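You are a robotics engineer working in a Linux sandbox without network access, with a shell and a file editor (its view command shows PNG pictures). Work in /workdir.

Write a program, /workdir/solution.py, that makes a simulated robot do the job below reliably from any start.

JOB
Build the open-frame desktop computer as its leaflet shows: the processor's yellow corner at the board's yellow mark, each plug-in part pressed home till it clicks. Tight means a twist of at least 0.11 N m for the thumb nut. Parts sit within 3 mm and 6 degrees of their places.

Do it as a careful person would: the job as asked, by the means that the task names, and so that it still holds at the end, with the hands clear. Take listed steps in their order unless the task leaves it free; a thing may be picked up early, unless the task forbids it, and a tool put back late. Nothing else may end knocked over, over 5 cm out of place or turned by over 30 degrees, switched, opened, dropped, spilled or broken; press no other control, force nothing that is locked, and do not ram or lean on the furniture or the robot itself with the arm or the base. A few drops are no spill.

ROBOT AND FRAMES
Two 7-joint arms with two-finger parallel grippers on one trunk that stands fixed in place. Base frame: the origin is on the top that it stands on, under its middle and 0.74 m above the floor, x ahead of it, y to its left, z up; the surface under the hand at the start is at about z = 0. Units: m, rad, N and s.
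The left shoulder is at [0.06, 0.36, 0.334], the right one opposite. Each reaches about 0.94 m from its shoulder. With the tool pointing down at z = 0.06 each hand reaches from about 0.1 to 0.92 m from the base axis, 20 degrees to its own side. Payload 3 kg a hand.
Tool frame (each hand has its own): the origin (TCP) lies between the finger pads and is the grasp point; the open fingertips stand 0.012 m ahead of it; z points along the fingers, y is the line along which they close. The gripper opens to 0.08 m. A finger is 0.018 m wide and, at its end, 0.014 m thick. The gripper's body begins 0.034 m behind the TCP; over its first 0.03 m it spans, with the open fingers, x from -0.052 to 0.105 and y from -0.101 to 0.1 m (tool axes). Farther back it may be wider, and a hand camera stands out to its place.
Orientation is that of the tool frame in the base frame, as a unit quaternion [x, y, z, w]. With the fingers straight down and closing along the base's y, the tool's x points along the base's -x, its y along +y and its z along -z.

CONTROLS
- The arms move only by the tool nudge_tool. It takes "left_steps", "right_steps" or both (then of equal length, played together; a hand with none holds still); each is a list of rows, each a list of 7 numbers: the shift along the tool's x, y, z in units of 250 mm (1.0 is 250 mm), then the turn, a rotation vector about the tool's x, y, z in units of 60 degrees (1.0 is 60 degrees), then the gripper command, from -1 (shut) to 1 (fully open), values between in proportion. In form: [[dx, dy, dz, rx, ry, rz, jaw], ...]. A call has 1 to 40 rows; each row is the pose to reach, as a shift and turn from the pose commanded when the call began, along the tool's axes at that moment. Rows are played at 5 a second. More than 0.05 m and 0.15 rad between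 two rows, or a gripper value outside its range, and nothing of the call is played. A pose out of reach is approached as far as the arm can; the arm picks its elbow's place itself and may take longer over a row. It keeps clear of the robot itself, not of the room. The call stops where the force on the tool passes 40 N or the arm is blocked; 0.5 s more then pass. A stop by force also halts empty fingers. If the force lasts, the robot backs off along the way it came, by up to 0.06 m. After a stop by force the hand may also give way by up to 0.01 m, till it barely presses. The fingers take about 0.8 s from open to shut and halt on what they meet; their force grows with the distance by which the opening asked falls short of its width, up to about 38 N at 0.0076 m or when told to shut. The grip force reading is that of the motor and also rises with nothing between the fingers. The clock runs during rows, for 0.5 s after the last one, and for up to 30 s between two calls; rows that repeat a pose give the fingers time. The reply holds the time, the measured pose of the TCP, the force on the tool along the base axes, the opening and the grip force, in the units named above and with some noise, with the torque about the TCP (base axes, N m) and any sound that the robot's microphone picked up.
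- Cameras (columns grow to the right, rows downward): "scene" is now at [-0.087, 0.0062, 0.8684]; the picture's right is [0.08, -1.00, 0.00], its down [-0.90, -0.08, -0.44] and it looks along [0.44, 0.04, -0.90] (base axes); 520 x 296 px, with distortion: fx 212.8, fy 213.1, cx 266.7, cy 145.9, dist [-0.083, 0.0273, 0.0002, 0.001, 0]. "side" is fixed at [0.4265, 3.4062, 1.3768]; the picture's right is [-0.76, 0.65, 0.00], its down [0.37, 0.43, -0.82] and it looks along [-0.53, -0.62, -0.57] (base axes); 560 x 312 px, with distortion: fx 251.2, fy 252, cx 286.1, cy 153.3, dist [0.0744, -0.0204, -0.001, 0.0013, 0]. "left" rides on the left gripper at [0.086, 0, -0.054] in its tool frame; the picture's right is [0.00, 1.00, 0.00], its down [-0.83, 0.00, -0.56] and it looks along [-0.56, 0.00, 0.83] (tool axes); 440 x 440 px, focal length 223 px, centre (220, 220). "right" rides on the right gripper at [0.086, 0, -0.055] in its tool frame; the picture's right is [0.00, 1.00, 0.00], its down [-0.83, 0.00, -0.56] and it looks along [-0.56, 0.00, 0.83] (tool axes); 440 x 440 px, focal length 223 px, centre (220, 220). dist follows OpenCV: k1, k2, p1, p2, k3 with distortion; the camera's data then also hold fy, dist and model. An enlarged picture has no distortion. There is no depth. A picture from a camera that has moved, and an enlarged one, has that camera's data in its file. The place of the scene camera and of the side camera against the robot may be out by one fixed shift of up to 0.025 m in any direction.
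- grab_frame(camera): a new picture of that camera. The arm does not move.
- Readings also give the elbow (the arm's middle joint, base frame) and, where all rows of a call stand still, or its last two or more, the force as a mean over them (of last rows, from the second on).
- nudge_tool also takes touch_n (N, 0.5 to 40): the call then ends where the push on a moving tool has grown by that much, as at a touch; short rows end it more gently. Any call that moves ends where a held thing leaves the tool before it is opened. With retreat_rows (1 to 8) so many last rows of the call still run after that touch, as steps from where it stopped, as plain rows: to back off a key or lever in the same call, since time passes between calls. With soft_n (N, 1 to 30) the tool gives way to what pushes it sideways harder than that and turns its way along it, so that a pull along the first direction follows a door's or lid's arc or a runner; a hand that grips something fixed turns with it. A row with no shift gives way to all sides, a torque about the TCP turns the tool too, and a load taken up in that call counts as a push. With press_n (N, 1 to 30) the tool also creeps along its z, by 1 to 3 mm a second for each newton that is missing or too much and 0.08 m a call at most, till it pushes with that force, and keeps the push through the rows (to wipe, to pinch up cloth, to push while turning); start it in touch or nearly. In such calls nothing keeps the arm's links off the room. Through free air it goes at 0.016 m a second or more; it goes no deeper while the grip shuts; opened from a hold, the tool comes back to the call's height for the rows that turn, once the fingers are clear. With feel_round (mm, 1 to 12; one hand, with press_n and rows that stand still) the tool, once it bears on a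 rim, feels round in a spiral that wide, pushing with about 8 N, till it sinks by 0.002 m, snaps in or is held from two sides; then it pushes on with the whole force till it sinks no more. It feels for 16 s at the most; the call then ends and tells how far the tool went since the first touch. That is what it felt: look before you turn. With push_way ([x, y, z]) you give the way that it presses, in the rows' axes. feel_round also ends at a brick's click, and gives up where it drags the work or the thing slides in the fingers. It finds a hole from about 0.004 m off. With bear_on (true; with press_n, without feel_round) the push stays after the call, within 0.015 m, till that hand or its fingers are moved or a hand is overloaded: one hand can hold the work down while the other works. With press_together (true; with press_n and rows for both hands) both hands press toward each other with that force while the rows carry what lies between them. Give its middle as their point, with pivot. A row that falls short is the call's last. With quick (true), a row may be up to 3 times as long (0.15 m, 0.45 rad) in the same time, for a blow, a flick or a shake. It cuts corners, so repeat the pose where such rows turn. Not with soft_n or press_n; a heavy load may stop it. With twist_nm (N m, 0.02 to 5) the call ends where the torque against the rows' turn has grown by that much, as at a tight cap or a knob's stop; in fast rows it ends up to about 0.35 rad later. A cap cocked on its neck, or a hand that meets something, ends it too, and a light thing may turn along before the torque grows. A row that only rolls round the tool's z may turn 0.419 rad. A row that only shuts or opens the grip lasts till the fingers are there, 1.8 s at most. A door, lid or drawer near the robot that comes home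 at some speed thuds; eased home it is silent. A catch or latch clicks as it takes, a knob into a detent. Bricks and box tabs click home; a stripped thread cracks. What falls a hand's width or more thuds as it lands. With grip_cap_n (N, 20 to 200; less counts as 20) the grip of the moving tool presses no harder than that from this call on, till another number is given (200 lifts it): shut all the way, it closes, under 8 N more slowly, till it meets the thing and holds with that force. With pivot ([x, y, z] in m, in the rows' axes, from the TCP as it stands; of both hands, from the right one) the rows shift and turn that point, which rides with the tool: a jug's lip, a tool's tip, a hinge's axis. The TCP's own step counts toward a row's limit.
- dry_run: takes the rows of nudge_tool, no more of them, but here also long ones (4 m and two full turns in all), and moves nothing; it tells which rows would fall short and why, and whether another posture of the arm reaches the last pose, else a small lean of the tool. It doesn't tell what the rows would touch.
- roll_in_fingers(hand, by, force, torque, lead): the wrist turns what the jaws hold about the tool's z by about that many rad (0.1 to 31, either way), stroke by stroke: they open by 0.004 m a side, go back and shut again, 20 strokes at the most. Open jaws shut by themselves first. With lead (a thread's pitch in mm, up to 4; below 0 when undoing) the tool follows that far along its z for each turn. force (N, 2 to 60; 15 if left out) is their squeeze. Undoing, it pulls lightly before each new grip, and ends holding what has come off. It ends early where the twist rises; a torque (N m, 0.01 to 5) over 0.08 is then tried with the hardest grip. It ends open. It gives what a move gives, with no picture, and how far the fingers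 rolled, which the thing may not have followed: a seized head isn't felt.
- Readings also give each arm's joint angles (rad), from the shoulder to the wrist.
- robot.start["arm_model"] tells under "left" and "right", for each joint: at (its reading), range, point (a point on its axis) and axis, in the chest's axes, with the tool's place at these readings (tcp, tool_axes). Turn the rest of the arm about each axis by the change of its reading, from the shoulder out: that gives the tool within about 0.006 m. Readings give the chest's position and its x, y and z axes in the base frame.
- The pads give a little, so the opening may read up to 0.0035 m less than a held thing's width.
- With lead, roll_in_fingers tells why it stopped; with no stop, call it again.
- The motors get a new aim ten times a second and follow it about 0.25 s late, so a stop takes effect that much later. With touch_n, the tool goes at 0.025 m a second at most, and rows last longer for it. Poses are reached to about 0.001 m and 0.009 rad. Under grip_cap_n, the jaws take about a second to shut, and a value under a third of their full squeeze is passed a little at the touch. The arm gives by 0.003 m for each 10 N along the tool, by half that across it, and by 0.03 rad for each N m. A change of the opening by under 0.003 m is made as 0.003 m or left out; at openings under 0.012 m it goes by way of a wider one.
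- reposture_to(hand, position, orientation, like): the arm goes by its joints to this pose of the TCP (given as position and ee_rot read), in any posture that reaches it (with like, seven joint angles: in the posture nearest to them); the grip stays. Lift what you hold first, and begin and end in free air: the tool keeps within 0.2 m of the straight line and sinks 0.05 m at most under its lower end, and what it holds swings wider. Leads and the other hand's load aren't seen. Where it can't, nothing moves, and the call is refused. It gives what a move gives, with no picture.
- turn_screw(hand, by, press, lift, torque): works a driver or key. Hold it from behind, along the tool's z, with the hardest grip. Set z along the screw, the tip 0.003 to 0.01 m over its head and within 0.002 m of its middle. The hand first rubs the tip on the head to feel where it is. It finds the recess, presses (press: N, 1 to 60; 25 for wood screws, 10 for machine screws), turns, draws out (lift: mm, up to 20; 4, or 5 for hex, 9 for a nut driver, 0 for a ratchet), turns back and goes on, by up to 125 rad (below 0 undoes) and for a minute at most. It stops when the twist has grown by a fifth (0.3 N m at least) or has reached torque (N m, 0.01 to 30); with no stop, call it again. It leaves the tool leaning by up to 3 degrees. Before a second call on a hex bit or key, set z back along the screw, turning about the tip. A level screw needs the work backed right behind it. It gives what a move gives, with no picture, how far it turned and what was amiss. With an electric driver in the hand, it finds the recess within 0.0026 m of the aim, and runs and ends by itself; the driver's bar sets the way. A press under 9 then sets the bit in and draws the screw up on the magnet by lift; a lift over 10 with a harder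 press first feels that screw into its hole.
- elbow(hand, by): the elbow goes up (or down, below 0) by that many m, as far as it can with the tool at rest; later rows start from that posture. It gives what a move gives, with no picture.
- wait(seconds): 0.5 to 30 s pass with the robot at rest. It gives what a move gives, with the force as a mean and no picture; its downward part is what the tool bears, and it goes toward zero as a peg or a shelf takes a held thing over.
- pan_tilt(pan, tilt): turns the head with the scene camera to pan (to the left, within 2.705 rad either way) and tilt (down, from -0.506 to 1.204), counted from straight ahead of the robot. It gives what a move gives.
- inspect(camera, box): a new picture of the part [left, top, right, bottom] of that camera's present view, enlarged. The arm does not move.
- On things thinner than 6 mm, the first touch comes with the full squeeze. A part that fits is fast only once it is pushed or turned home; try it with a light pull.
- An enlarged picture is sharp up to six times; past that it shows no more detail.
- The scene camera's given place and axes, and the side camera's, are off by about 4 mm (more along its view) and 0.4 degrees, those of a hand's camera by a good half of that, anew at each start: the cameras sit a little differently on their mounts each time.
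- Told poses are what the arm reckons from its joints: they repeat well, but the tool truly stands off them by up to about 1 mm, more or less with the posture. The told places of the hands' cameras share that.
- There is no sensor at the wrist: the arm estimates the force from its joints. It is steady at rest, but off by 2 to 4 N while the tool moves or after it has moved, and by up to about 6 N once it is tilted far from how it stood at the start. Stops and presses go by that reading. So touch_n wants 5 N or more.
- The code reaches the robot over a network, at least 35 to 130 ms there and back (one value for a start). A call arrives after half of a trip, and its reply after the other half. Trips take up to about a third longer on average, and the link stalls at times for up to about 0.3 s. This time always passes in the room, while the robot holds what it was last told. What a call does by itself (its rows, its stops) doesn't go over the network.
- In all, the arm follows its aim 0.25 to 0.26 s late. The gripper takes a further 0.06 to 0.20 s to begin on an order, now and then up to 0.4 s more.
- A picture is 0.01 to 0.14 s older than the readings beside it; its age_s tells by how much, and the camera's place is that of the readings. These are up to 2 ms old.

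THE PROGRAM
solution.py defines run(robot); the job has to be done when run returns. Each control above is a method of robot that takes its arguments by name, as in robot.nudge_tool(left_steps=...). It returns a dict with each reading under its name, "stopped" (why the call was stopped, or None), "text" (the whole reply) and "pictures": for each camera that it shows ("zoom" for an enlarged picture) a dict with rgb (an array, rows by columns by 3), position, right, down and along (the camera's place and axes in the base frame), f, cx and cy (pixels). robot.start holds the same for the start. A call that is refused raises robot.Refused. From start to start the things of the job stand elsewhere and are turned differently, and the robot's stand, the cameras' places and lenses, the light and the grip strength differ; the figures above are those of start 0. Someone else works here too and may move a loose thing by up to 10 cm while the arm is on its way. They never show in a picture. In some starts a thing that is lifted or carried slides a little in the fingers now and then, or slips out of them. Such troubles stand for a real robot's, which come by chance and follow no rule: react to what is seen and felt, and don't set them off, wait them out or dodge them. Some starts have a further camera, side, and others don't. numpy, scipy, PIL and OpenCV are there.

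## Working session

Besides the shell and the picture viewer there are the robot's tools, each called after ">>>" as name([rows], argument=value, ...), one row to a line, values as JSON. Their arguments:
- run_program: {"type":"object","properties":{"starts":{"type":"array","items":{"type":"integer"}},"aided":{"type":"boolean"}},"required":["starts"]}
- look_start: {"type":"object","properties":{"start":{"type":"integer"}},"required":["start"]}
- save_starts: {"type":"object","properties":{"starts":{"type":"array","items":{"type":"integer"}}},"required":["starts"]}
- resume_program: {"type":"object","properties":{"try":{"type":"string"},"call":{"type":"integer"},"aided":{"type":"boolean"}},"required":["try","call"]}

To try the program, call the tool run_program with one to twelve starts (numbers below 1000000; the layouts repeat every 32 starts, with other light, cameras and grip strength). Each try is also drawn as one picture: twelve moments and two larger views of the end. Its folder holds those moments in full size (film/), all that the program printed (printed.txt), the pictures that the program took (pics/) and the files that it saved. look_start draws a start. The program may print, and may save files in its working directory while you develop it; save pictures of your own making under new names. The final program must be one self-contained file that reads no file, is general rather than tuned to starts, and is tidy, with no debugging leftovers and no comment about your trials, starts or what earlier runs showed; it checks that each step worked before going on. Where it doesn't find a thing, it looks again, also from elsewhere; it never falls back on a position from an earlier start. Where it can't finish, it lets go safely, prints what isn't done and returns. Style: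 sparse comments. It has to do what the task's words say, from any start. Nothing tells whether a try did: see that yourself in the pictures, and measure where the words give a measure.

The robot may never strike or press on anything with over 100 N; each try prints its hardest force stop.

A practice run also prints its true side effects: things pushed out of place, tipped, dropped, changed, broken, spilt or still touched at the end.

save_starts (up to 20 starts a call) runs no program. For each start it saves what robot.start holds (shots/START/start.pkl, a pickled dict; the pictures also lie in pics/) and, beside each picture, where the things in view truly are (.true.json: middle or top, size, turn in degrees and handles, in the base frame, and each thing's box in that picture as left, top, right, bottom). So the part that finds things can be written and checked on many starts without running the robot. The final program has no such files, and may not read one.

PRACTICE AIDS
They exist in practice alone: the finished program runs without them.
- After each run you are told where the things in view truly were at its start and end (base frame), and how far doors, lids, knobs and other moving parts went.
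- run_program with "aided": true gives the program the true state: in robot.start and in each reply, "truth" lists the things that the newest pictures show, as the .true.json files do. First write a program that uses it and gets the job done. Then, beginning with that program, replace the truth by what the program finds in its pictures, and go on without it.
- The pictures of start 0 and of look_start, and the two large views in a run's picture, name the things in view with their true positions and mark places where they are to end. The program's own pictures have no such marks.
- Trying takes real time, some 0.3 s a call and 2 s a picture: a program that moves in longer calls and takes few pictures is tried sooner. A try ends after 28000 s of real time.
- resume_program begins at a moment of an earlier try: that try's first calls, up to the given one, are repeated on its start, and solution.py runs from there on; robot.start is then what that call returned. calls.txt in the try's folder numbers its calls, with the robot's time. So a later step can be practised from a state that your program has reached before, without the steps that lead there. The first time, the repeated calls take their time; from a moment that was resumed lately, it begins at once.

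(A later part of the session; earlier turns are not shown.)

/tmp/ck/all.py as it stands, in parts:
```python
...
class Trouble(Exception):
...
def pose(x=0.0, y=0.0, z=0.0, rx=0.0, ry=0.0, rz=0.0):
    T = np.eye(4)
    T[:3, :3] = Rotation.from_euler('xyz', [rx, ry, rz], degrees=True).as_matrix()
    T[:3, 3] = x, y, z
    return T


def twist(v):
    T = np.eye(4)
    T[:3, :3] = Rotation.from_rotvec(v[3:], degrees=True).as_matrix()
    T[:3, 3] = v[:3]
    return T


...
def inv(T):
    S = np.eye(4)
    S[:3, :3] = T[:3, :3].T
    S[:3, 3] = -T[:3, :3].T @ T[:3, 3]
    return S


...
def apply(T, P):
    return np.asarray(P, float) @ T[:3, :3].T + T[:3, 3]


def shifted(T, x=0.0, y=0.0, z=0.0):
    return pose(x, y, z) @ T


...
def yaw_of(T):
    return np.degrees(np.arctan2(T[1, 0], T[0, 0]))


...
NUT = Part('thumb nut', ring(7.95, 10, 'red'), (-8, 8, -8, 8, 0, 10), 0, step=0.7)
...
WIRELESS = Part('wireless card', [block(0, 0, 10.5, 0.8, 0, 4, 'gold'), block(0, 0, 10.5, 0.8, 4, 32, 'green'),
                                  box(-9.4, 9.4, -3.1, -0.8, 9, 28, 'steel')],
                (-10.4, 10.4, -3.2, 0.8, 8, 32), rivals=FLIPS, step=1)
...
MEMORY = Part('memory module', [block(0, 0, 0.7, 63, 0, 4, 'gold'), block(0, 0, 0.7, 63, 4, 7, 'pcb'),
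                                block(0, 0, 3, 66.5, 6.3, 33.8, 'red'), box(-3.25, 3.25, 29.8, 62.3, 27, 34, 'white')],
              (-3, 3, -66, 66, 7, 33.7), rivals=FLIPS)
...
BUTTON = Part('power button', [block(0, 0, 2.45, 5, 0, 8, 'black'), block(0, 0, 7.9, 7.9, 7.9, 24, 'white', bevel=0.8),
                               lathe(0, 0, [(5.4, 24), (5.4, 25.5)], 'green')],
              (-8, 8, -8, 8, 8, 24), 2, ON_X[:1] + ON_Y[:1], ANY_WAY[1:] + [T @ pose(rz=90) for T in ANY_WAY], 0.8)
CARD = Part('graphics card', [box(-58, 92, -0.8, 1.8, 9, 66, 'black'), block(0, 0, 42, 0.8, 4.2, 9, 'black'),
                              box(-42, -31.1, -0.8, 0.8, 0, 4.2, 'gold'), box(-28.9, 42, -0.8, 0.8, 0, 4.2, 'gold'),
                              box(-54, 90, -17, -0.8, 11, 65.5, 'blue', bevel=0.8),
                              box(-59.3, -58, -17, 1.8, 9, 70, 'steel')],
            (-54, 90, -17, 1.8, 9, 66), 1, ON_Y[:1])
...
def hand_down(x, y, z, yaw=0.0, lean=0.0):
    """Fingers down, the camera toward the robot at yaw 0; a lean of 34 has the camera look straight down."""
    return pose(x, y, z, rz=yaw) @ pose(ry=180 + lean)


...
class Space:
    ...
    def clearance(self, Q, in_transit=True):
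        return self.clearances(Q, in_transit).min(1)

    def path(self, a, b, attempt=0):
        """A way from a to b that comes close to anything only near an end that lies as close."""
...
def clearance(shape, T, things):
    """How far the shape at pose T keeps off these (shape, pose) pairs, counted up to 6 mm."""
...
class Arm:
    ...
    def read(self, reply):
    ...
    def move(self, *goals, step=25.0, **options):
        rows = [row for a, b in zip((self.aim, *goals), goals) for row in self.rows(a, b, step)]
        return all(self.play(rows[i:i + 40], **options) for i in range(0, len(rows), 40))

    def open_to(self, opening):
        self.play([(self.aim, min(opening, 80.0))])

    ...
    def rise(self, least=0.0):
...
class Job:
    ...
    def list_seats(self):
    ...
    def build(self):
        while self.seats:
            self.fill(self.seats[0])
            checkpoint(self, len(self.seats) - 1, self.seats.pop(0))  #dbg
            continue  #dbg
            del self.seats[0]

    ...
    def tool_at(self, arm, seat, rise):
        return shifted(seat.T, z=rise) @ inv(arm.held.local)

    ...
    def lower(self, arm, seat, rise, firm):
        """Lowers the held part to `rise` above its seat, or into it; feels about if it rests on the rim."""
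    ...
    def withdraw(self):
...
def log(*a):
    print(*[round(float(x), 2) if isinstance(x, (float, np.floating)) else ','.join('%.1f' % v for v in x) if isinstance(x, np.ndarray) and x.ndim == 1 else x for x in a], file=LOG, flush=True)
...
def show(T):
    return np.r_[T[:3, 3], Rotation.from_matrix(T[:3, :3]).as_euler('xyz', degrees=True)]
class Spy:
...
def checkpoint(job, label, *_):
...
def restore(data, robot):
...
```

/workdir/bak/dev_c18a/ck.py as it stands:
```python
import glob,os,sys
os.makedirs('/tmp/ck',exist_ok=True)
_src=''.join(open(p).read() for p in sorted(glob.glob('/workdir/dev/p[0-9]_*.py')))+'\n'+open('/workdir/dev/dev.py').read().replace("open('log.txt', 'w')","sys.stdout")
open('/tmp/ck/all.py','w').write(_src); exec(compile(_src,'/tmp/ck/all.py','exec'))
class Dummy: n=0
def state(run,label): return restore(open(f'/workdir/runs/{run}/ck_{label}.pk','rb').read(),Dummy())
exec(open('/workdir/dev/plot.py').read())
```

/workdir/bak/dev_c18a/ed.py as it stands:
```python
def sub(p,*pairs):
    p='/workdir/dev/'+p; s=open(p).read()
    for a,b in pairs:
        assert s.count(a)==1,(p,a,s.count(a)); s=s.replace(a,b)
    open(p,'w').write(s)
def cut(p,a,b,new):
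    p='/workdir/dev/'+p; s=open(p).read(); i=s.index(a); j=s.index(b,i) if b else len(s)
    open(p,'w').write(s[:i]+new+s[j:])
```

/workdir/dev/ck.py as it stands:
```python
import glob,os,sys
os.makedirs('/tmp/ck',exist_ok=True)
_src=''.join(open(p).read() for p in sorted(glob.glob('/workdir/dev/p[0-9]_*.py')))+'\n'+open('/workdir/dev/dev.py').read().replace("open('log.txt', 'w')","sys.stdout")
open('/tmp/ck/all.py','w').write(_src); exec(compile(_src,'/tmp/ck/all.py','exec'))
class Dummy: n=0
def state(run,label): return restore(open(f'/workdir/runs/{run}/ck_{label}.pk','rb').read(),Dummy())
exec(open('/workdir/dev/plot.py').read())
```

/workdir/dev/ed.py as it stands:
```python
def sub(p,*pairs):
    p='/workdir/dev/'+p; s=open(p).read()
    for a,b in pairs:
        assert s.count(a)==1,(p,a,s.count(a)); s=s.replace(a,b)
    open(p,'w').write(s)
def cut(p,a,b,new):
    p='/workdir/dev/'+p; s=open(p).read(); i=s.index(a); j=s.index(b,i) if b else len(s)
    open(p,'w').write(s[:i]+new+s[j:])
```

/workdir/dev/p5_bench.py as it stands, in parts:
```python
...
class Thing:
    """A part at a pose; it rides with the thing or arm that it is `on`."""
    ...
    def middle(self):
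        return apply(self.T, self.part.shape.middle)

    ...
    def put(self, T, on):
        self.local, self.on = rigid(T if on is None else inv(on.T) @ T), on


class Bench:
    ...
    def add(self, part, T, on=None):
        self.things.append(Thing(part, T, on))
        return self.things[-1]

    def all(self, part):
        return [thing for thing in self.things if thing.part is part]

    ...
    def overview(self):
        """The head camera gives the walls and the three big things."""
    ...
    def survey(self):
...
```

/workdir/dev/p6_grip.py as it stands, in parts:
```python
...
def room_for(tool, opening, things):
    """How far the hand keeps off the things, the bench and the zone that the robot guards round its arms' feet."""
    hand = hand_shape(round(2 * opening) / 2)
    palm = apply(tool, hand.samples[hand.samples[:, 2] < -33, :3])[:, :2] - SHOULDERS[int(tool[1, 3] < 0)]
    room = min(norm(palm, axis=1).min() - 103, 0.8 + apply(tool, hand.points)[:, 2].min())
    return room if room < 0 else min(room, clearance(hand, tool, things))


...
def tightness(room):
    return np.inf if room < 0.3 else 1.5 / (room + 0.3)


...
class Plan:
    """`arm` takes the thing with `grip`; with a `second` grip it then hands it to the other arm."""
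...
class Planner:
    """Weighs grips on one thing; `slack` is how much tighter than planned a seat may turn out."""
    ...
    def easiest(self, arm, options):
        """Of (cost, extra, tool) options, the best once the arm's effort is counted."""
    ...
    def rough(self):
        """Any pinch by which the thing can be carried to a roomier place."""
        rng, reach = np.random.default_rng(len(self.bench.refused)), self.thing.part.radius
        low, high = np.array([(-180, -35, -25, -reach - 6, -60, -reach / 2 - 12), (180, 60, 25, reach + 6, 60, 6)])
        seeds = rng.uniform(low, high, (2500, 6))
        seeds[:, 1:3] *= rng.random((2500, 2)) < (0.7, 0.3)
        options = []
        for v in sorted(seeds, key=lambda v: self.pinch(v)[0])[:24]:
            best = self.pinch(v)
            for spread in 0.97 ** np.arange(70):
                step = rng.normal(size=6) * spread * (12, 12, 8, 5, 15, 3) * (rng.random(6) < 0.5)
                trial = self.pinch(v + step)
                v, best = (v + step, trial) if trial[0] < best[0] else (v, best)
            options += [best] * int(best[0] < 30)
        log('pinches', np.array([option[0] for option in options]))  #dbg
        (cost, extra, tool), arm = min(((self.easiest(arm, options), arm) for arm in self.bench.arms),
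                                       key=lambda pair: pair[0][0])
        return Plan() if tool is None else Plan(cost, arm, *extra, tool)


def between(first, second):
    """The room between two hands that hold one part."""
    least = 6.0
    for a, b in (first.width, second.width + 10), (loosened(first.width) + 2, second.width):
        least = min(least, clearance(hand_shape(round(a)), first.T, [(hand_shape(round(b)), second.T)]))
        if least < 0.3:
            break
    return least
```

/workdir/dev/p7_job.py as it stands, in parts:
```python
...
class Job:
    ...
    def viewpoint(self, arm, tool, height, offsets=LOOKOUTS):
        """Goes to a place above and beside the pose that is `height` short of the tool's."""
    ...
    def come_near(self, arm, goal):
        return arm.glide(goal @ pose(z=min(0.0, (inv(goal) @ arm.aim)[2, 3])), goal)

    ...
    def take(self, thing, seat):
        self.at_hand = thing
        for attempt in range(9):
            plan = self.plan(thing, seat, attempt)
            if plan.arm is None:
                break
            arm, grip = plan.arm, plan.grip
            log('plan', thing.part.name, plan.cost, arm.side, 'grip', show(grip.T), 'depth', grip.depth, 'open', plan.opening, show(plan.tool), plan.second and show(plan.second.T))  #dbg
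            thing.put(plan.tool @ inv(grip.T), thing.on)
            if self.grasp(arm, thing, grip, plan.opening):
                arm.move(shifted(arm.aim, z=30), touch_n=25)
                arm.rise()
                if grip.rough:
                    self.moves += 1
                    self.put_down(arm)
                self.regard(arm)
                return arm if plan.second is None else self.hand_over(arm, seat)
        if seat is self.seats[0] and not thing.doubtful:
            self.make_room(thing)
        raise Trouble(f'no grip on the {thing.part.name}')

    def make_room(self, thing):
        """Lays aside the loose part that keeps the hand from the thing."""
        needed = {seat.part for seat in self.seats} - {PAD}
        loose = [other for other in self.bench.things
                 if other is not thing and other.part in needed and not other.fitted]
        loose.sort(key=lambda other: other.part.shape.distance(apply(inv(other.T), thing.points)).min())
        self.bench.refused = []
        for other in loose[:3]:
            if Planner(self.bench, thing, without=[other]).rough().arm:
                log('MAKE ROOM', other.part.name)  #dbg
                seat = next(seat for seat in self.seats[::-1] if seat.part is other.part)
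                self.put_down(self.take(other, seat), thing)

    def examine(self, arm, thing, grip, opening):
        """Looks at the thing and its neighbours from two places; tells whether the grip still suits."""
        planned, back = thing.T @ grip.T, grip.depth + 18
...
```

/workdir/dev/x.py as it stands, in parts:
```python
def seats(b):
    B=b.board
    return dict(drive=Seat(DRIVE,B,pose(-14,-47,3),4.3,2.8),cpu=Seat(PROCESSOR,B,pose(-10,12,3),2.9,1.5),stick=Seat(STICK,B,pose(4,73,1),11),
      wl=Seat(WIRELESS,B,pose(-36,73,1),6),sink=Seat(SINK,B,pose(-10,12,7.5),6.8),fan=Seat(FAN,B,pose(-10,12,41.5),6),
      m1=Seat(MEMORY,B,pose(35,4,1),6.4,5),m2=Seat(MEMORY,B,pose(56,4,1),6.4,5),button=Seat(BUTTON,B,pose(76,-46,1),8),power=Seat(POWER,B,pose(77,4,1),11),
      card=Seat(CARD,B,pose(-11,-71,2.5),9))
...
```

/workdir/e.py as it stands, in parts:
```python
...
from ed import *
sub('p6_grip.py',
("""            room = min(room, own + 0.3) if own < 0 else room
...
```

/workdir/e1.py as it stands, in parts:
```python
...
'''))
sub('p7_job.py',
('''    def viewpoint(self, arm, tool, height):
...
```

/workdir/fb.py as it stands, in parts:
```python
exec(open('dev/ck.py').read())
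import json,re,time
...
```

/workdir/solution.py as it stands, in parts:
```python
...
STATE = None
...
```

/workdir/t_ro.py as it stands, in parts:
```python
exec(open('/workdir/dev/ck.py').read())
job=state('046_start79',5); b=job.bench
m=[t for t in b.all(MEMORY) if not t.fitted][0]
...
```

View /workdir/v/a.png

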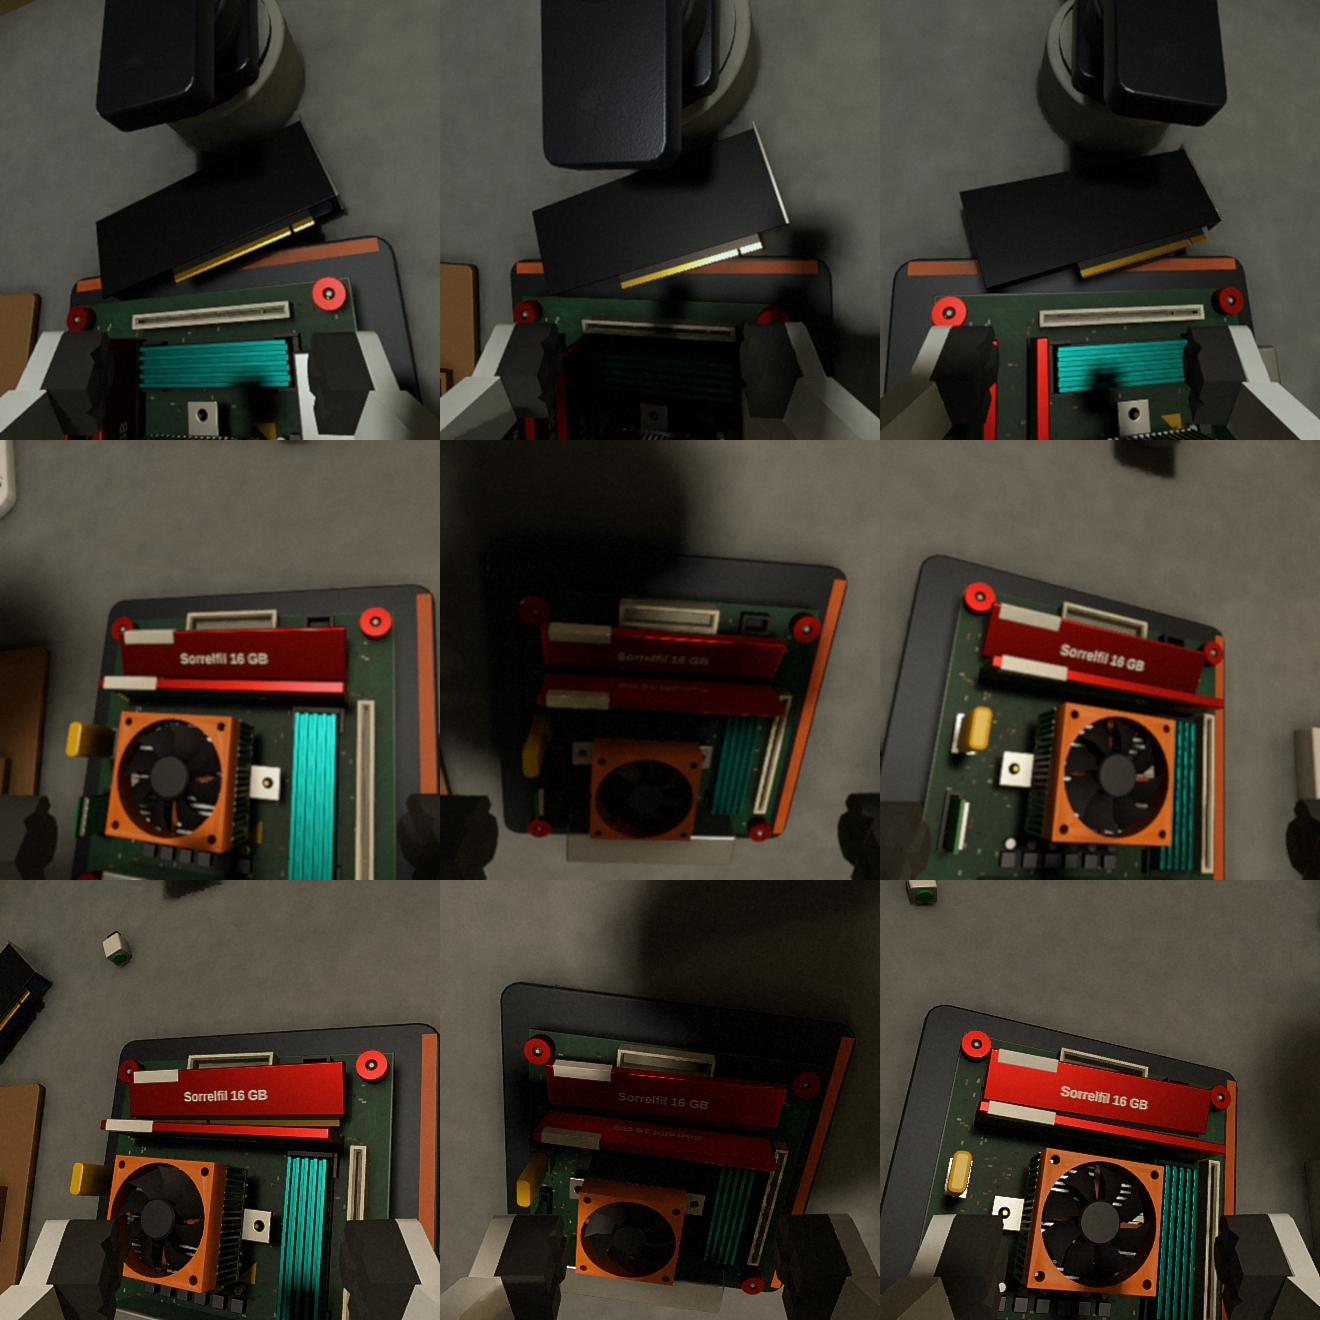

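```bash
cd /workdir; cat dev/p0_base.py | sed -n 1,82p; grep -n "STAND\b" dev/p3_arm.py; cat m13.py dev/m13.py 2>/dev/null; cat mk.py
```

```text
"""Builds the open-frame desktop computer. Lengths are in mm, angles in degrees unless named otherwise."""
import contextlib
import functools
import itertools

import cv2
import numpy as np
from scipy.ndimage import median_filter, percentile_filter
from scipy.spatial import ConvexHull
from scipy.spatial.transform import Rotation

norm = np.linalg.norm


class Trouble(Exception):
    pass


class Lost(Exception):
    """The part at hand is not where it was thought to be."""


# ---------------------------------------------------------------- poses

def pose(x=0.0, y=0.0, z=0.0, rx=0.0, ry=0.0, rz=0.0):
    T = np.eye(4)
    T[:3, :3] = Rotation.from_euler('xyz', [rx, ry, rz], degrees=True).as_matrix()
    T[:3, 3] = x, y, z
    return T


def twist(v):
    T = np.eye(4)
    T[:3, :3] = Rotation.from_rotvec(v[3:], degrees=True).as_matrix()
    T[:3, 3] = v[:3]
    return T


def untwist(T):
    return np.r_[T[:3, 3], Rotation.from_matrix(T[:3, :3]).as_rotvec(degrees=True)]


def inv(T):
    S = np.eye(4)
    S[:3, :3] = T[:3, :3].T
    S[:3, 3] = -T[:3, :3].T @ T[:3, 3]
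    return S


def rigid(T):
    return twist(untwist(T))


def apply(T, P):
    return np.asarray(P, float) @ T[:3, :3].T + T[:3, 3]


def shifted(T, x=0.0, y=0.0, z=0.0):
    return pose(x, y, z) @ T


def turned(T, about, **angles):
    return pose(*about, **angles) @ pose(*-np.asarray(about)) @ T


def yaw_of(T):
    return np.degrees(np.arctan2(T[1, 0], T[0, 0]))


def unit(v):
    return v / np.maximum(norm(v, axis=-1, keepdims=True), 1e-9)


def gap(A, B):
    d = untwist(inv(A) @ B)
    return norm(d[:3]), norm(d[3:])


def near(A, B, shift, turn):
    return bool((np.array(gap(A, B)) < (shift, turn)).all())


21:STAND = np.vstack([beads((5, 0, 120), (-160, 0, 830), 22), beads((-80, 0, 100), (42, 0, 100), 35),
142:        self.balls = np.vstack([STAND, np.reshape(other, (-1, 4))])
def run(robot):
    robot=Spy(robot)
    try:
        if STATE: job=restore(STATE,robot); [a.read(robot.start) for a in job.bench.arms]
        else: job=Job(robot)
        try:
            if not STATE:
                job.bench.overview(); job.bench.survey(); job.list_seats(); checkpoint(job,'survey')
            job.seats=job.seats[:1]; job.build()
        except (Trouble, robot.Refused) as e:
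            log('STOPPED',e,traceback.format_exc()); print('Stopped:',e,len(job.seats))
        job.withdraw(); log('END',robot.n,robot.t,job.undone); print(job.undone)
    except Exception: log('EXC',traceback.format_exc()); print('EXC')
"""mk.py final | mk.py dev [main.py] [TRY LABEL]"""
import sys,glob,base64,pickle,re
parts=sorted(glob.glob('dev/p[0-9]_*.py'))
src=''.join(open(p).read() for p in parts)
if sys.argv[1]=='final':
    src=''.join(l for l in src.splitlines(True) if not l.rstrip().endswith('#dbg'))
    src=src.rstrip()+'\n'
else:
    src+='\n'+open('dev/dev.py').read()+'\nSTATE = None\n'
    if len(sys.argv)>4:
        d=open(f'runs/{sys.argv[3]}/ck_{sys.argv[4]}.pk','rb').read()
        src+='STATE = base64.b64decode(%r)\n'%base64.b64encode(d).decode(); print('try',sys.argv[3],'call',pickle.loads(d)[0])
    src+=open('dev/'+sys.argv[2]).read()
open('solution.py','w').write(src); compile(src,'solution.py','exec')
```

```bash
cd /workdir; cat > e3.py <<'E'
import sys; sys.path.insert(0,'dev')
from ed import *
sub('p6_grip.py',
('''        return Plan() if tool is None else Plan(cost, arm, *extra, tool)

''','''        return Plan() if tool is None else Plan(cost, arm, *extra, tool)

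    def pushers(self, lane, far):
        """Poses, as (cost, None, tool), from which shut fingers can push the thing that far along the lane's x."""
        points = apply(inv(lane) @ self.thing.T, self.thing.part.shape.samples[:, :3])
        for aside, turn, lean in itertools.product(range(-24, 25, 6), range(0, 360, 90), (0, -20, 20)):
            ahead = points[np.abs(points[:, 1] - aside) < 7]
            rear = ahead[ahead[:, 0] < ahead[:, 0].min(initial=999) + 4]
            for deep in (9, 6, 3.5) if len(rear) else ():
                tip = apply(lane, (rear[:, 0].min() - 24, aside, rear[:, 2].max() - deep + abs(lean) / 7))
                tool = hand_down(*tip, yaw_of(lane) + turn, lean) @ pose(z=-12)
                room = min(room_for(shifted(tool, *d * lane[:3, 0]), 0, self.things) for d in range(0, far + 11, 10))
                if room > 0.3:
                    yield tightness(room) + 9 / deep + abs(aside) / 12 + abs(lean) / 20, None, tool

    def shove(self):
        """The push that slides the thing to where it is easiest to pinch: the arm, its first pose and its shift."""
        thing, shape, options = self.thing, self.thing.part.shape, []
        raised = shifted(thing.T, z=3)
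        least = min(0.0, clearance(shape, raised, self.things)) - 0.5
        for turn in range(0, 360, 45):
            lane = pose(*thing.middle[:2], rz=yaw_of(thing.T[:, [shape.half.argmax()]]) + turn)
            free = [clearance(shape, shifted(raised, *d * lane[:3, 0]), self.things) > least for d in range(10, 61, 10)]
            far = 10 * (free + [False]).index(False)
            pushers = list(self.pushers(lane, far)) if far >= 20 else []
            (cost, _, tool), arm = min(((self.easiest(arm, pushers), arm) for arm in self.bench.arms),
                                       key=lambda pair: pair[0][0])
            log('  shove', turn, far, len(pushers), cost)  #dbg
            if tool is not None:
                after = Planner(self.bench, Thing(thing.part, shifted(thing.T, *far * lane[:3, 0])), without=[thing])
                options.append((cost + min(after.rough().cost, 30 - far / 10), arm, tool, (far + 10) * lane[:3, 0]))
        log('shoves', np.array([option[0] for option in options]))  #dbg
        return min(options, key=lambda option: option[0], default=(0, None, None, None))[1:]

'''))
sub('p7_job.py',
('''            self.make_room(thing)
        raise Trouble(f'no grip on the {thing.part.name}')
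''','''            self.make_room(thing)
        if thing.on is None:
            self.shove(thing)
        raise Trouble(f'no grip on the {thing.part.name}')

    def shove(self, thing):
        """Slides the thing out of a cramped place, to be found anew; returns only if there is no way to do so."""
        arm, tool, shift = Planner(self.bench, thing).shove()
        if arm and self.viewpoint(arm, tool, 30):
            log('SHOVE', arm.side, show(tool), shift)  #dbg
            arm.open_to(0)
            if self.come_near(arm, tool @ pose(z=-30)):
                if arm.move(tool, step=4, touch_n=7):
                    arm.move(shifted(tool, *shift), step=4, touch_n=7)
                thing.put(shifted(thing.T, *(arm.T - tool)[:2, 3]), None)
                arm.move(arm.aim @ pose(z=-40), step=8)
                raise Lost
'''))
E
python3 e3.py; cat > t.py <<'E'
exec(open('dev/ck.py').read())
import time
for run,ck,part,T in (('049_start104',4,MEMORY,pose(257.8,-56.7,38.9,-4.8,79.3,170.8)),('046_start76',1,CARD,pose(126.3,15.7,30.3,100.3,-2.6,-71.3)),('046_start79',5,MEMORY,pose(268.8,39.5,35.1,0.6,74.1,173.3))):
    job=state(run,ck); b=job.bench
    th=[t for t in b.all(part) if not t.fitted][0]; th.put(T,None); t0=time.time()
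    arm,tool,shift=Planner(b,th).shove()
    print(run,arm and arm.side,tool is not None and show(tool),shift,time.time()-t0)
E
python3 t.py
```

```text
  shove 0 60 61 1.88
pinches 2.7,2.9,3.3,2.6,3.1,2.6,2.6,3.8,3.2,3.4,2.5,2.6,3.1,3.5,2.7,3.3,2.9,2.9,9.5,2.8,2.6,6.7,3.0,2.8
  shove 45 0 0 inf
  shove 90 0 0 inf
  shove 135 0 0 inf
  shove 180 60 38 2.16
pinches 2.8,2.9,3.9,3.1,5.3,3.2,3.0,3.9,3.1,3.1,3.1,6.6,3.2,5.7,3.8,5.4,2.8,3.0,3.0,6.2,3.9,3.3,3.7,4.7
  shove 225 60 0 inf
  shove 270 60 0 inf
  shove 315 60 0 inf
shoves 4.5,5.2
049_start104 left [248.22  34.84  53.3  180.     0.   175.52] [ -5.47 -69.79  -0.  ] 66.65330958366394
  shove 0 0 0 inf
  shove 45 0 0 inf
  shove 90 30 0 inf
  shove 135 0 0 inf
  shove 180 60 2 5.51
pinches 3.0,4.0,3.1,3.3,3.5,4.3,3.9,3.2,4.4,5.2,9.4,4.9,3.9,4.2,5.0,3.5,3.4
  shove 225 10 0 inf
  shove 270 10 0 inf
  shove 315 10 0 inf
shoves 10.1
046_start76 left [ 136.13 -103.71   42.19  180.    -20.   -161.3 ] [-22.44  66.3    0.  ] 19.861836910247803
  shove 0 60 36 2.61
pinches 3.0,3.2,3.7,2.9,3.0,3.0,4.5,5.6,3.3,3.4,4.0,3.0,3.5,3.1,2.9,2.9,6.6,3.5,4.1,3.4,6.8,7.1,7.8,9.0
  shove 45 0 0 inf
  shove 90 0 0 inf
  shove 135 0 0 inf
  shove 180 60 34 3.45
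pinches 3.3,3.1,3.5,3.1,3.3,3.5,3.3,4.7,3.7,3.5,3.0,7.3,5.1,3.0,4.6,7.4,10.1,4.7,3.9,4.5,4.4,3.9,6.9,5.6
  shove 225 10 0 inf
  shove 270 0 0 inf
  shove 315 10 0 inf
shoves 5.8,6.6
046_start79 right [ 264.05  131.37   50.33 -180.      0.    172.72] [ -8.87 -69.44  -0.  ] 38.5808207988739
```

```bash
cd /workdir; grep -c REFUSED runs/049_start104/log.txt; grep -n REFUSED runs/049_start104/log.txt | cut -c1-60; tail -5 runs/049_start104/calls.txt | cut -c1-100; tail -2 runs/049_start104/log.txt; grep -A1 -E '^#14(5[0-9]) ' runs/049_start104/full.txt | grep -E '^(#|t:)' | cut -c1-70; grep -E '^ *14(5[0-9])' runs/049_start104/calls.txt | cut -c1-70
cat > dev/m14.py <<'E'
def run(robot):
    robot=Spy(robot)
    try:
        job=restore(STATE,robot)
        for a in job.bench.arms: a.read(robot.start); a.aim=a.T; a.jaw=a.width
        try:
            seat=job.seats[0]
            for t in job.bench.all(seat.part):
                if not t.fitted: job.bench.things.remove(t)
            job.missing=seat.part,seat.T[:3,3],[]
            job.build()
        except (Trouble, robot.Refused) as e:
            log('STOPPED',e,traceback.format_exc()); print('Stopped:',e,len(job.seats))
        job.withdraw(); log('END',robot.n,robot.t,job.undone); print(job.undone)
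    except Exception: log('EXC',traceback.format_exc()); print('EXC')
E
python3 mk.py dev m14.py 049_start104 4
```

```text
16
78:#241 reposture_to REFUSED it found no way there; nothing 
79:#243 reposture_to REFUSED it found no way there; nothing 
80:#244 reposture_to REFUSED it found no way there; nothing 
81:#246 reposture_to REFUSED it found no way there; nothing 
82:#247 reposture_to REFUSED it found no way there; nothing 
83:#249 reposture_to REFUSED it found no way there; nothing 
85:#251 reposture_to REFUSED it found no way there; nothing 
86:#252 reposture_to REFUSED it found no way there; nothing 
87:#253 reposture_to REFUSED it found no way there; nothing 
88:#254 reposture_to REFUSED it found no way there; nothing 
89:#255 reposture_to REFUSED it found no way there; nothing 
90:#258 reposture_to REFUSED it found no way there; nothing 
91:#260 reposture_to REFUSED it found no way there; nothing 
92:#261 reposture_to REFUSED it found no way there; nothing 
98:#275 reposture_to REFUSED it found no way there; nothing 
99:#277 reposture_to REFUSED it found no way there; nothing 
1440 2468.3 s reposture_to
1441 2469.3 s wait
1442 2469.4 s inspect
1443 2501.1 s reposture_to
1444 2502.9 s reposture_to

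END 1460 2502.9 []
#1450 reposture_to {'hand': 'right', 'position': [0.32115004003109576,
t: 2461.9
#1451 wait {'seconds': 0.5} 
t: 2462.9
#1452 inspect {'camera': 'right', 'box': [109.80014055047512, 109.8001
#1453 reposture_to {'hand': 'right', 'position': [0.21646626946820283,
t: 2465.2
#1454 wait {'seconds': 0.5} 
t: 2466.2
#1455 inspect {'camera': 'right', 'box': [109.33821919626207, 109.3382
#1456 reposture_to {'hand': 'right', 'position': [0.32221039592447365,
t: 2468.3
#1457 wait {'seconds': 0.5} 
t: 2469.3
#1458 inspect {'camera': 'right', 'box': [114.20448899093064, 114.2044
#1459 reposture_to {'hand': 'right', 'position': [0.3431700900373652, 
t: 2501.1
try 049_start104 call 1370
```

>>> resume_program(try="049_start104", call=1444)

```text
start 104: the program ran to its end; ended at 3498 s after 531 calls; force stops 2, the hardest at 40 N; side effects: none; picture: runs/050_start104/film.png
truly, at the start (base frame, m): open computer frame middle [0.295, -0.054, 0.019], turned 176.0 degrees; main board middle [0.333, 0.187, 0.036], turned -92.0 degrees; brass spacer middle [0.474, 0.256, 0.007], turned -89.0 degrees; processor middle [0.485, 0.135, 0.002], turned -139.0 degrees; thumb nut middle [0.482, 0.013, 0.005], turned 90.0 degrees; thumb nut middle [0.553, 0.165, 0.005], turned 1.0 degrees; memory module middle [0.359, -0.235, 0.026], turned -89.0 degrees; memory module middle [0.36, -0.273, 0.026], turned -89.0 degrees; graphics card middle [0.267, -0.484, 0.01], turned 3.0 degrees; wireless card middle [0.4, -0.407, 0.025], turned -89.0 degrees; power module middle [0.385, -0.318, 0.029], turned -89.0 degrees; power button module middle [0.538, -0.427, 0.008], turned -62.0 degrees; drive module middle [0.593, -0.336, 0.007], turned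 18.0 degrees; heat sink middle [0.489, -0.073, 0.02], turned -72.0 degrees; cooling fan middle [0.537, -0.232, 0.007], turned -81.0 degrees; processor block middle [0.531, 0.02, 0.007], turned -90.0 degrees
truly, at the end (base frame, m): open computer frame middle [0.313, -0.025, 0.019], turned 177.0 degrees; main board middle [0.313, -0.024, 0.042], turned 177.0 degrees; brass spacer middle [0.384, -0.104, 0.019], turned -92.0 degrees; processor middle [0.298, -0.069, 0.036], turned 177.0 degrees; thumb nut middle [0.385, -0.105, 0.034], turned -126.0 degrees; thumb nut middle [0.394, 0.047, 0.034], turned 93.0 degrees; thumb nut middle [0.22, 0.03, 0.017], turned 16.0 degrees; thumb nut middle [0.221, -0.114, 0.017], turned 91.0 degrees; memory module middle [0.267, -0.058, 0.046], turned 177.0 degrees; memory module middle [0.251, -0.065, 0.042], turned 177.0 degrees; graphics card middle [0.267, -0.484, 0.01], turned 3.0 degrees; wireless card middle [0.324, -0.13, 0.014], turned 167.0 degrees; boot stick middle [0.287, -0.126, 0.033], turned -5.0 degrees; power module middle [0.385, -0.318, 0.029], turned -89.0 degrees; power button module middle [0.538, -0.427, 0.008], turned -62.0 degrees; drive module middle [0.314, -0.02, 0.045], turned 174.0 degrees
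Stopped: no grip on the memory module 4
[]
```

```bash
cd /workdir; grep -v option runs/050_start104/log.txt | head -40 | cut -c1-200
```

```text
leads memory module 3.4,248.5,-55.4,36.5,171.2 2.0,286.4,77.9,14.4,151.7 1.9,244.3,-65.3,44.3,7.6 1.3,408.5,108.5,6.2,107.2 0.1,377.8,-68.5,103.3,74.4 0.0,152.5,-303.6,113.8,0.0
FOUND memory module 0.64 241.2,-54.5,29.0,-1.1,-24.6,176.0 248.2,-55.3,44.5
pinches 15.1
excess inf 5 rough 15.38
plan memory module 15.38 left grip 5.6,61.2,25.5,175.6,-28.4,-172.2 depth 24.64 open 70.65 241.9,-116.4,53.4,179.9,-4.1,2.2 None
locate memory module 0.77 0.28 240.8,-54.1,28.3,-0.2,-29.8,175.1 moved 0.9,0.4,-1.4,-0.5,5.2,-0.5
locate memory module 0.81 0.28 240.7,-54.1,28.6,-0.0,-30.5,174.7 moved 0.1,-0.0,0.2,-0.1,0.8,-0.3
room 2.55
#1412 nudge_tool {'touch_n': 7} z 58.2 F -2.6,0.9,1.6 Mz 0.27 w 70.9 stopped in row 11 (left hand): TOUCH (on line)
MISSED -1.5,1.0,-4.8,0.4,-0.2,-0.5
pinches 13.8
excess inf 5 rough 14.11
plan memory module 14.11 right grip -1.2,56.7,33.9,-148.8,-6.7,94.2 depth 20.96 open 33.63 253.6,-112.3,57.2,-179.3,-3.7,-88.3 None
locate memory module 0.59 0.2 241.7,-55.5,27.2,0.7,-34.6,176.3 moved 2.1,-1.0,-2.0,-0.3,4.2,2.0
locate memory module 0.48 0.28 241.2,-55.8,29.2,0.7,-36.3,176.0 moved -0.1,-0.4,1.7,0.1,1.7,-0.4
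room -2.34
pinches 8.9,15.8
excess inf 5 rough 9.25
plan memory module 9.25 left grip -0.6,48.6,26.9,-143.6,5.7,94.7 depth 27.2 open 21.81 254.5,-105.1,51.1,179.9,6.8,-93.2 None
locate memory module 0.66 0.24 240.5,-55.3,28.7,-0.2,-37.4,177.2 moved -0.4,0.4,-0.7,0.7,1.0,0.7
locate memory module 0.57 0.29 239.2,-55.8,29.3,1.4,-39.7,176.0 moved -0.8,-0.3,0.1,-1.1,2.3,-0.2
room -3.69
pinches 12.0,9.6,9.6
excess inf 2 rough 9.84
plan memory module 9.84 left grip -0.8,49.9,28.1,-139.6,3.4,95.8 depth 26.08 open 20.99 255.0,-106.2,51.3,-179.4,5.3,-90.8 None
locate memory module 0.6 0.19 238.9,-54.2,24.7,-0.7,-39.7,178.4 moved -0.3,1.4,-4.7,1.6,-0.0,1.0
locate memory module 0.49 0.3 239.5,-53.3,27.4,-0.3,-39.8,177.4 moved 0.6,0.8,2.7,-0.3,0.0,-0.7
room -1.62
pinches 
excess inf -1 rough inf
pinches 
pinches 
pinches 
  shove 0 60 8 2.73
pinches 6.7,5.9,6.7,6.9,6.9,8.1,10.4,8.5,5.4,6.8,6.1,5.9,6.4,14.5,12.3,6.8,13.0,7.7,9.3,7.5,10.2,21.5,9.3,11.3
  shove 45 60 0 inf
  shove 90 60 0 inf
  shove 135 60 0 inf
  shove 180 60 4 4.98
pinches 6.9,6.6,7.7,7.1,10.6,10.9,6.4,5.6,7.2,11.3,10.3,6.7,6.6,6.3,6.4,8.7,8.6,12.5,14.3,19.3,5.8,7.4,20.3,17.8
```

View /workdir/runs/050_start104/film.png

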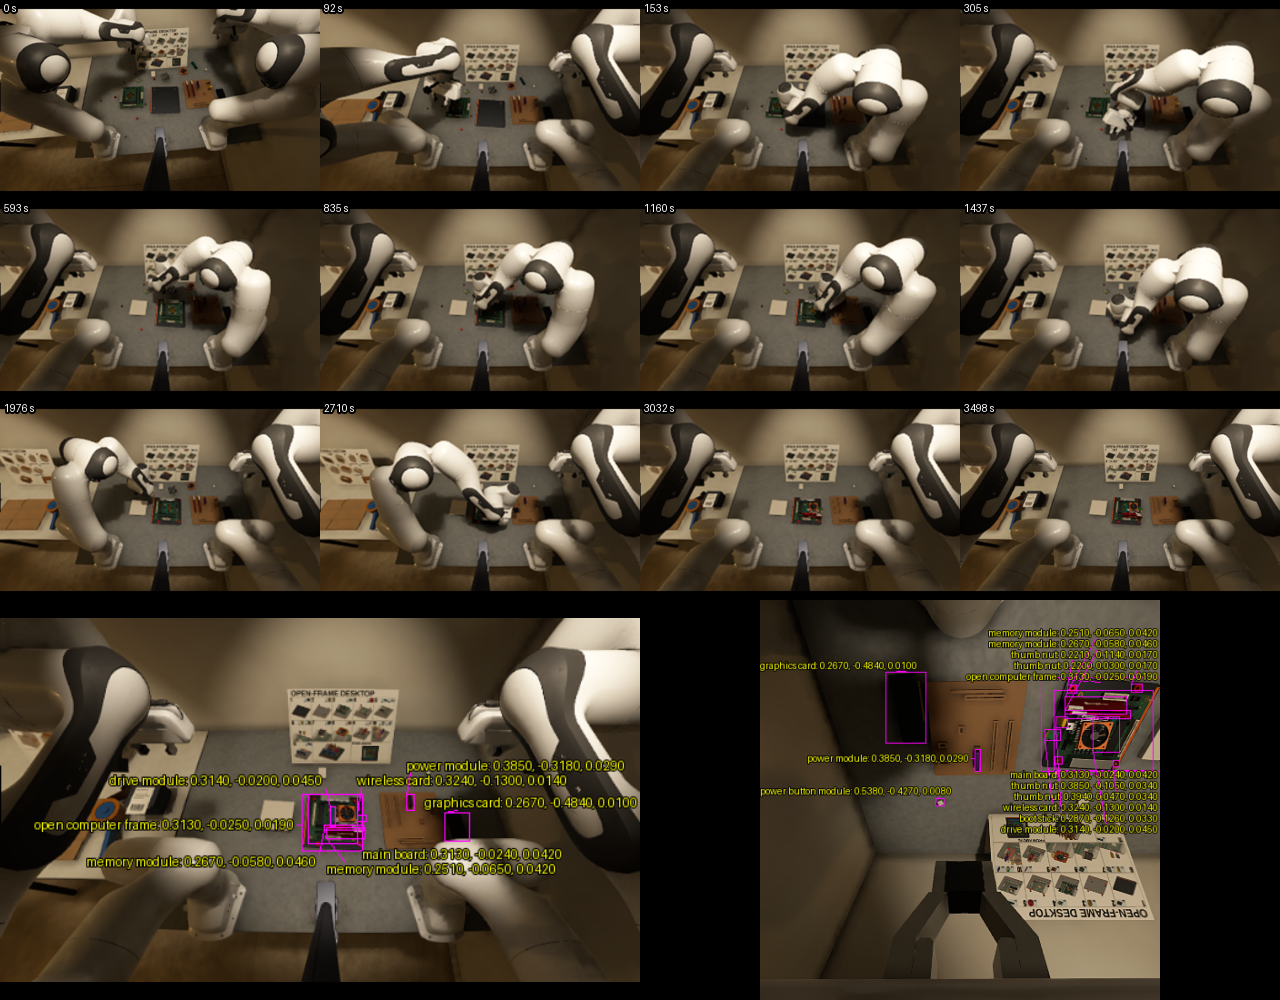

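```bash
cd /workdir; cat > dev/m15.py <<'E'
def run(robot):
    robot=Spy(robot)
    try:
        job=Job(robot); lower=job.lower; done=set()
        def topple(arm,seat,rise,firm):
            key=seat.part.name
            if (seat.part is CARD or seat.part is MEMORY and seat.local[0,3]>50) and key not in done:
                done.add(key); log('TOPPLE',key)
                way=seat.base.T[:3,:3]@((5.5,0,0) if seat.part is MEMORY else (0,-7,0))
                axis=seat.base.T[:3,:3]@((0,9,0) if seat.part is MEMORY else (9,0,0))
                T=shifted(job.tool_at(arm,seat,seat.mouth+2),*way); P=seat.T[:3,3]+way+(0,0,seat.mouth+2)
                T=pose(*P)@twist(np.r_[0,0,0,axis])@pose(*-P)@T
                arm.move(shifted(T,z=10),T,step=4,touch_n=7)
                th=arm.held; arm.open_to(arm.width+14); th.put(seat.T,None)
                arm.move(shifted(arm.aim,z=40),step=8); arm.rise(); raise Lost
            return lower(arm,seat,rise,firm)
        job.lower=topple
        try:
            job.bench.overview(); job.bench.survey(); job.list_seats(); checkpoint(job,'survey')
            job.seats=[s for s in job.seats if s.part not in (NUT,WIRELESS,BUTTON)]; job.build()
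        except (Trouble, robot.Refused) as e:
            log('STOPPED',e,traceback.format_exc()); print('Stopped:',e,len(job.seats))
        job.withdraw(); log('END',robot.n,robot.t,job.undone); print(job.undone)
    except Exception: log('EXC',traceback.format_exc()); print('EXC')
E
python3 mk.py dev m15.py
```

```text
(no output)
```

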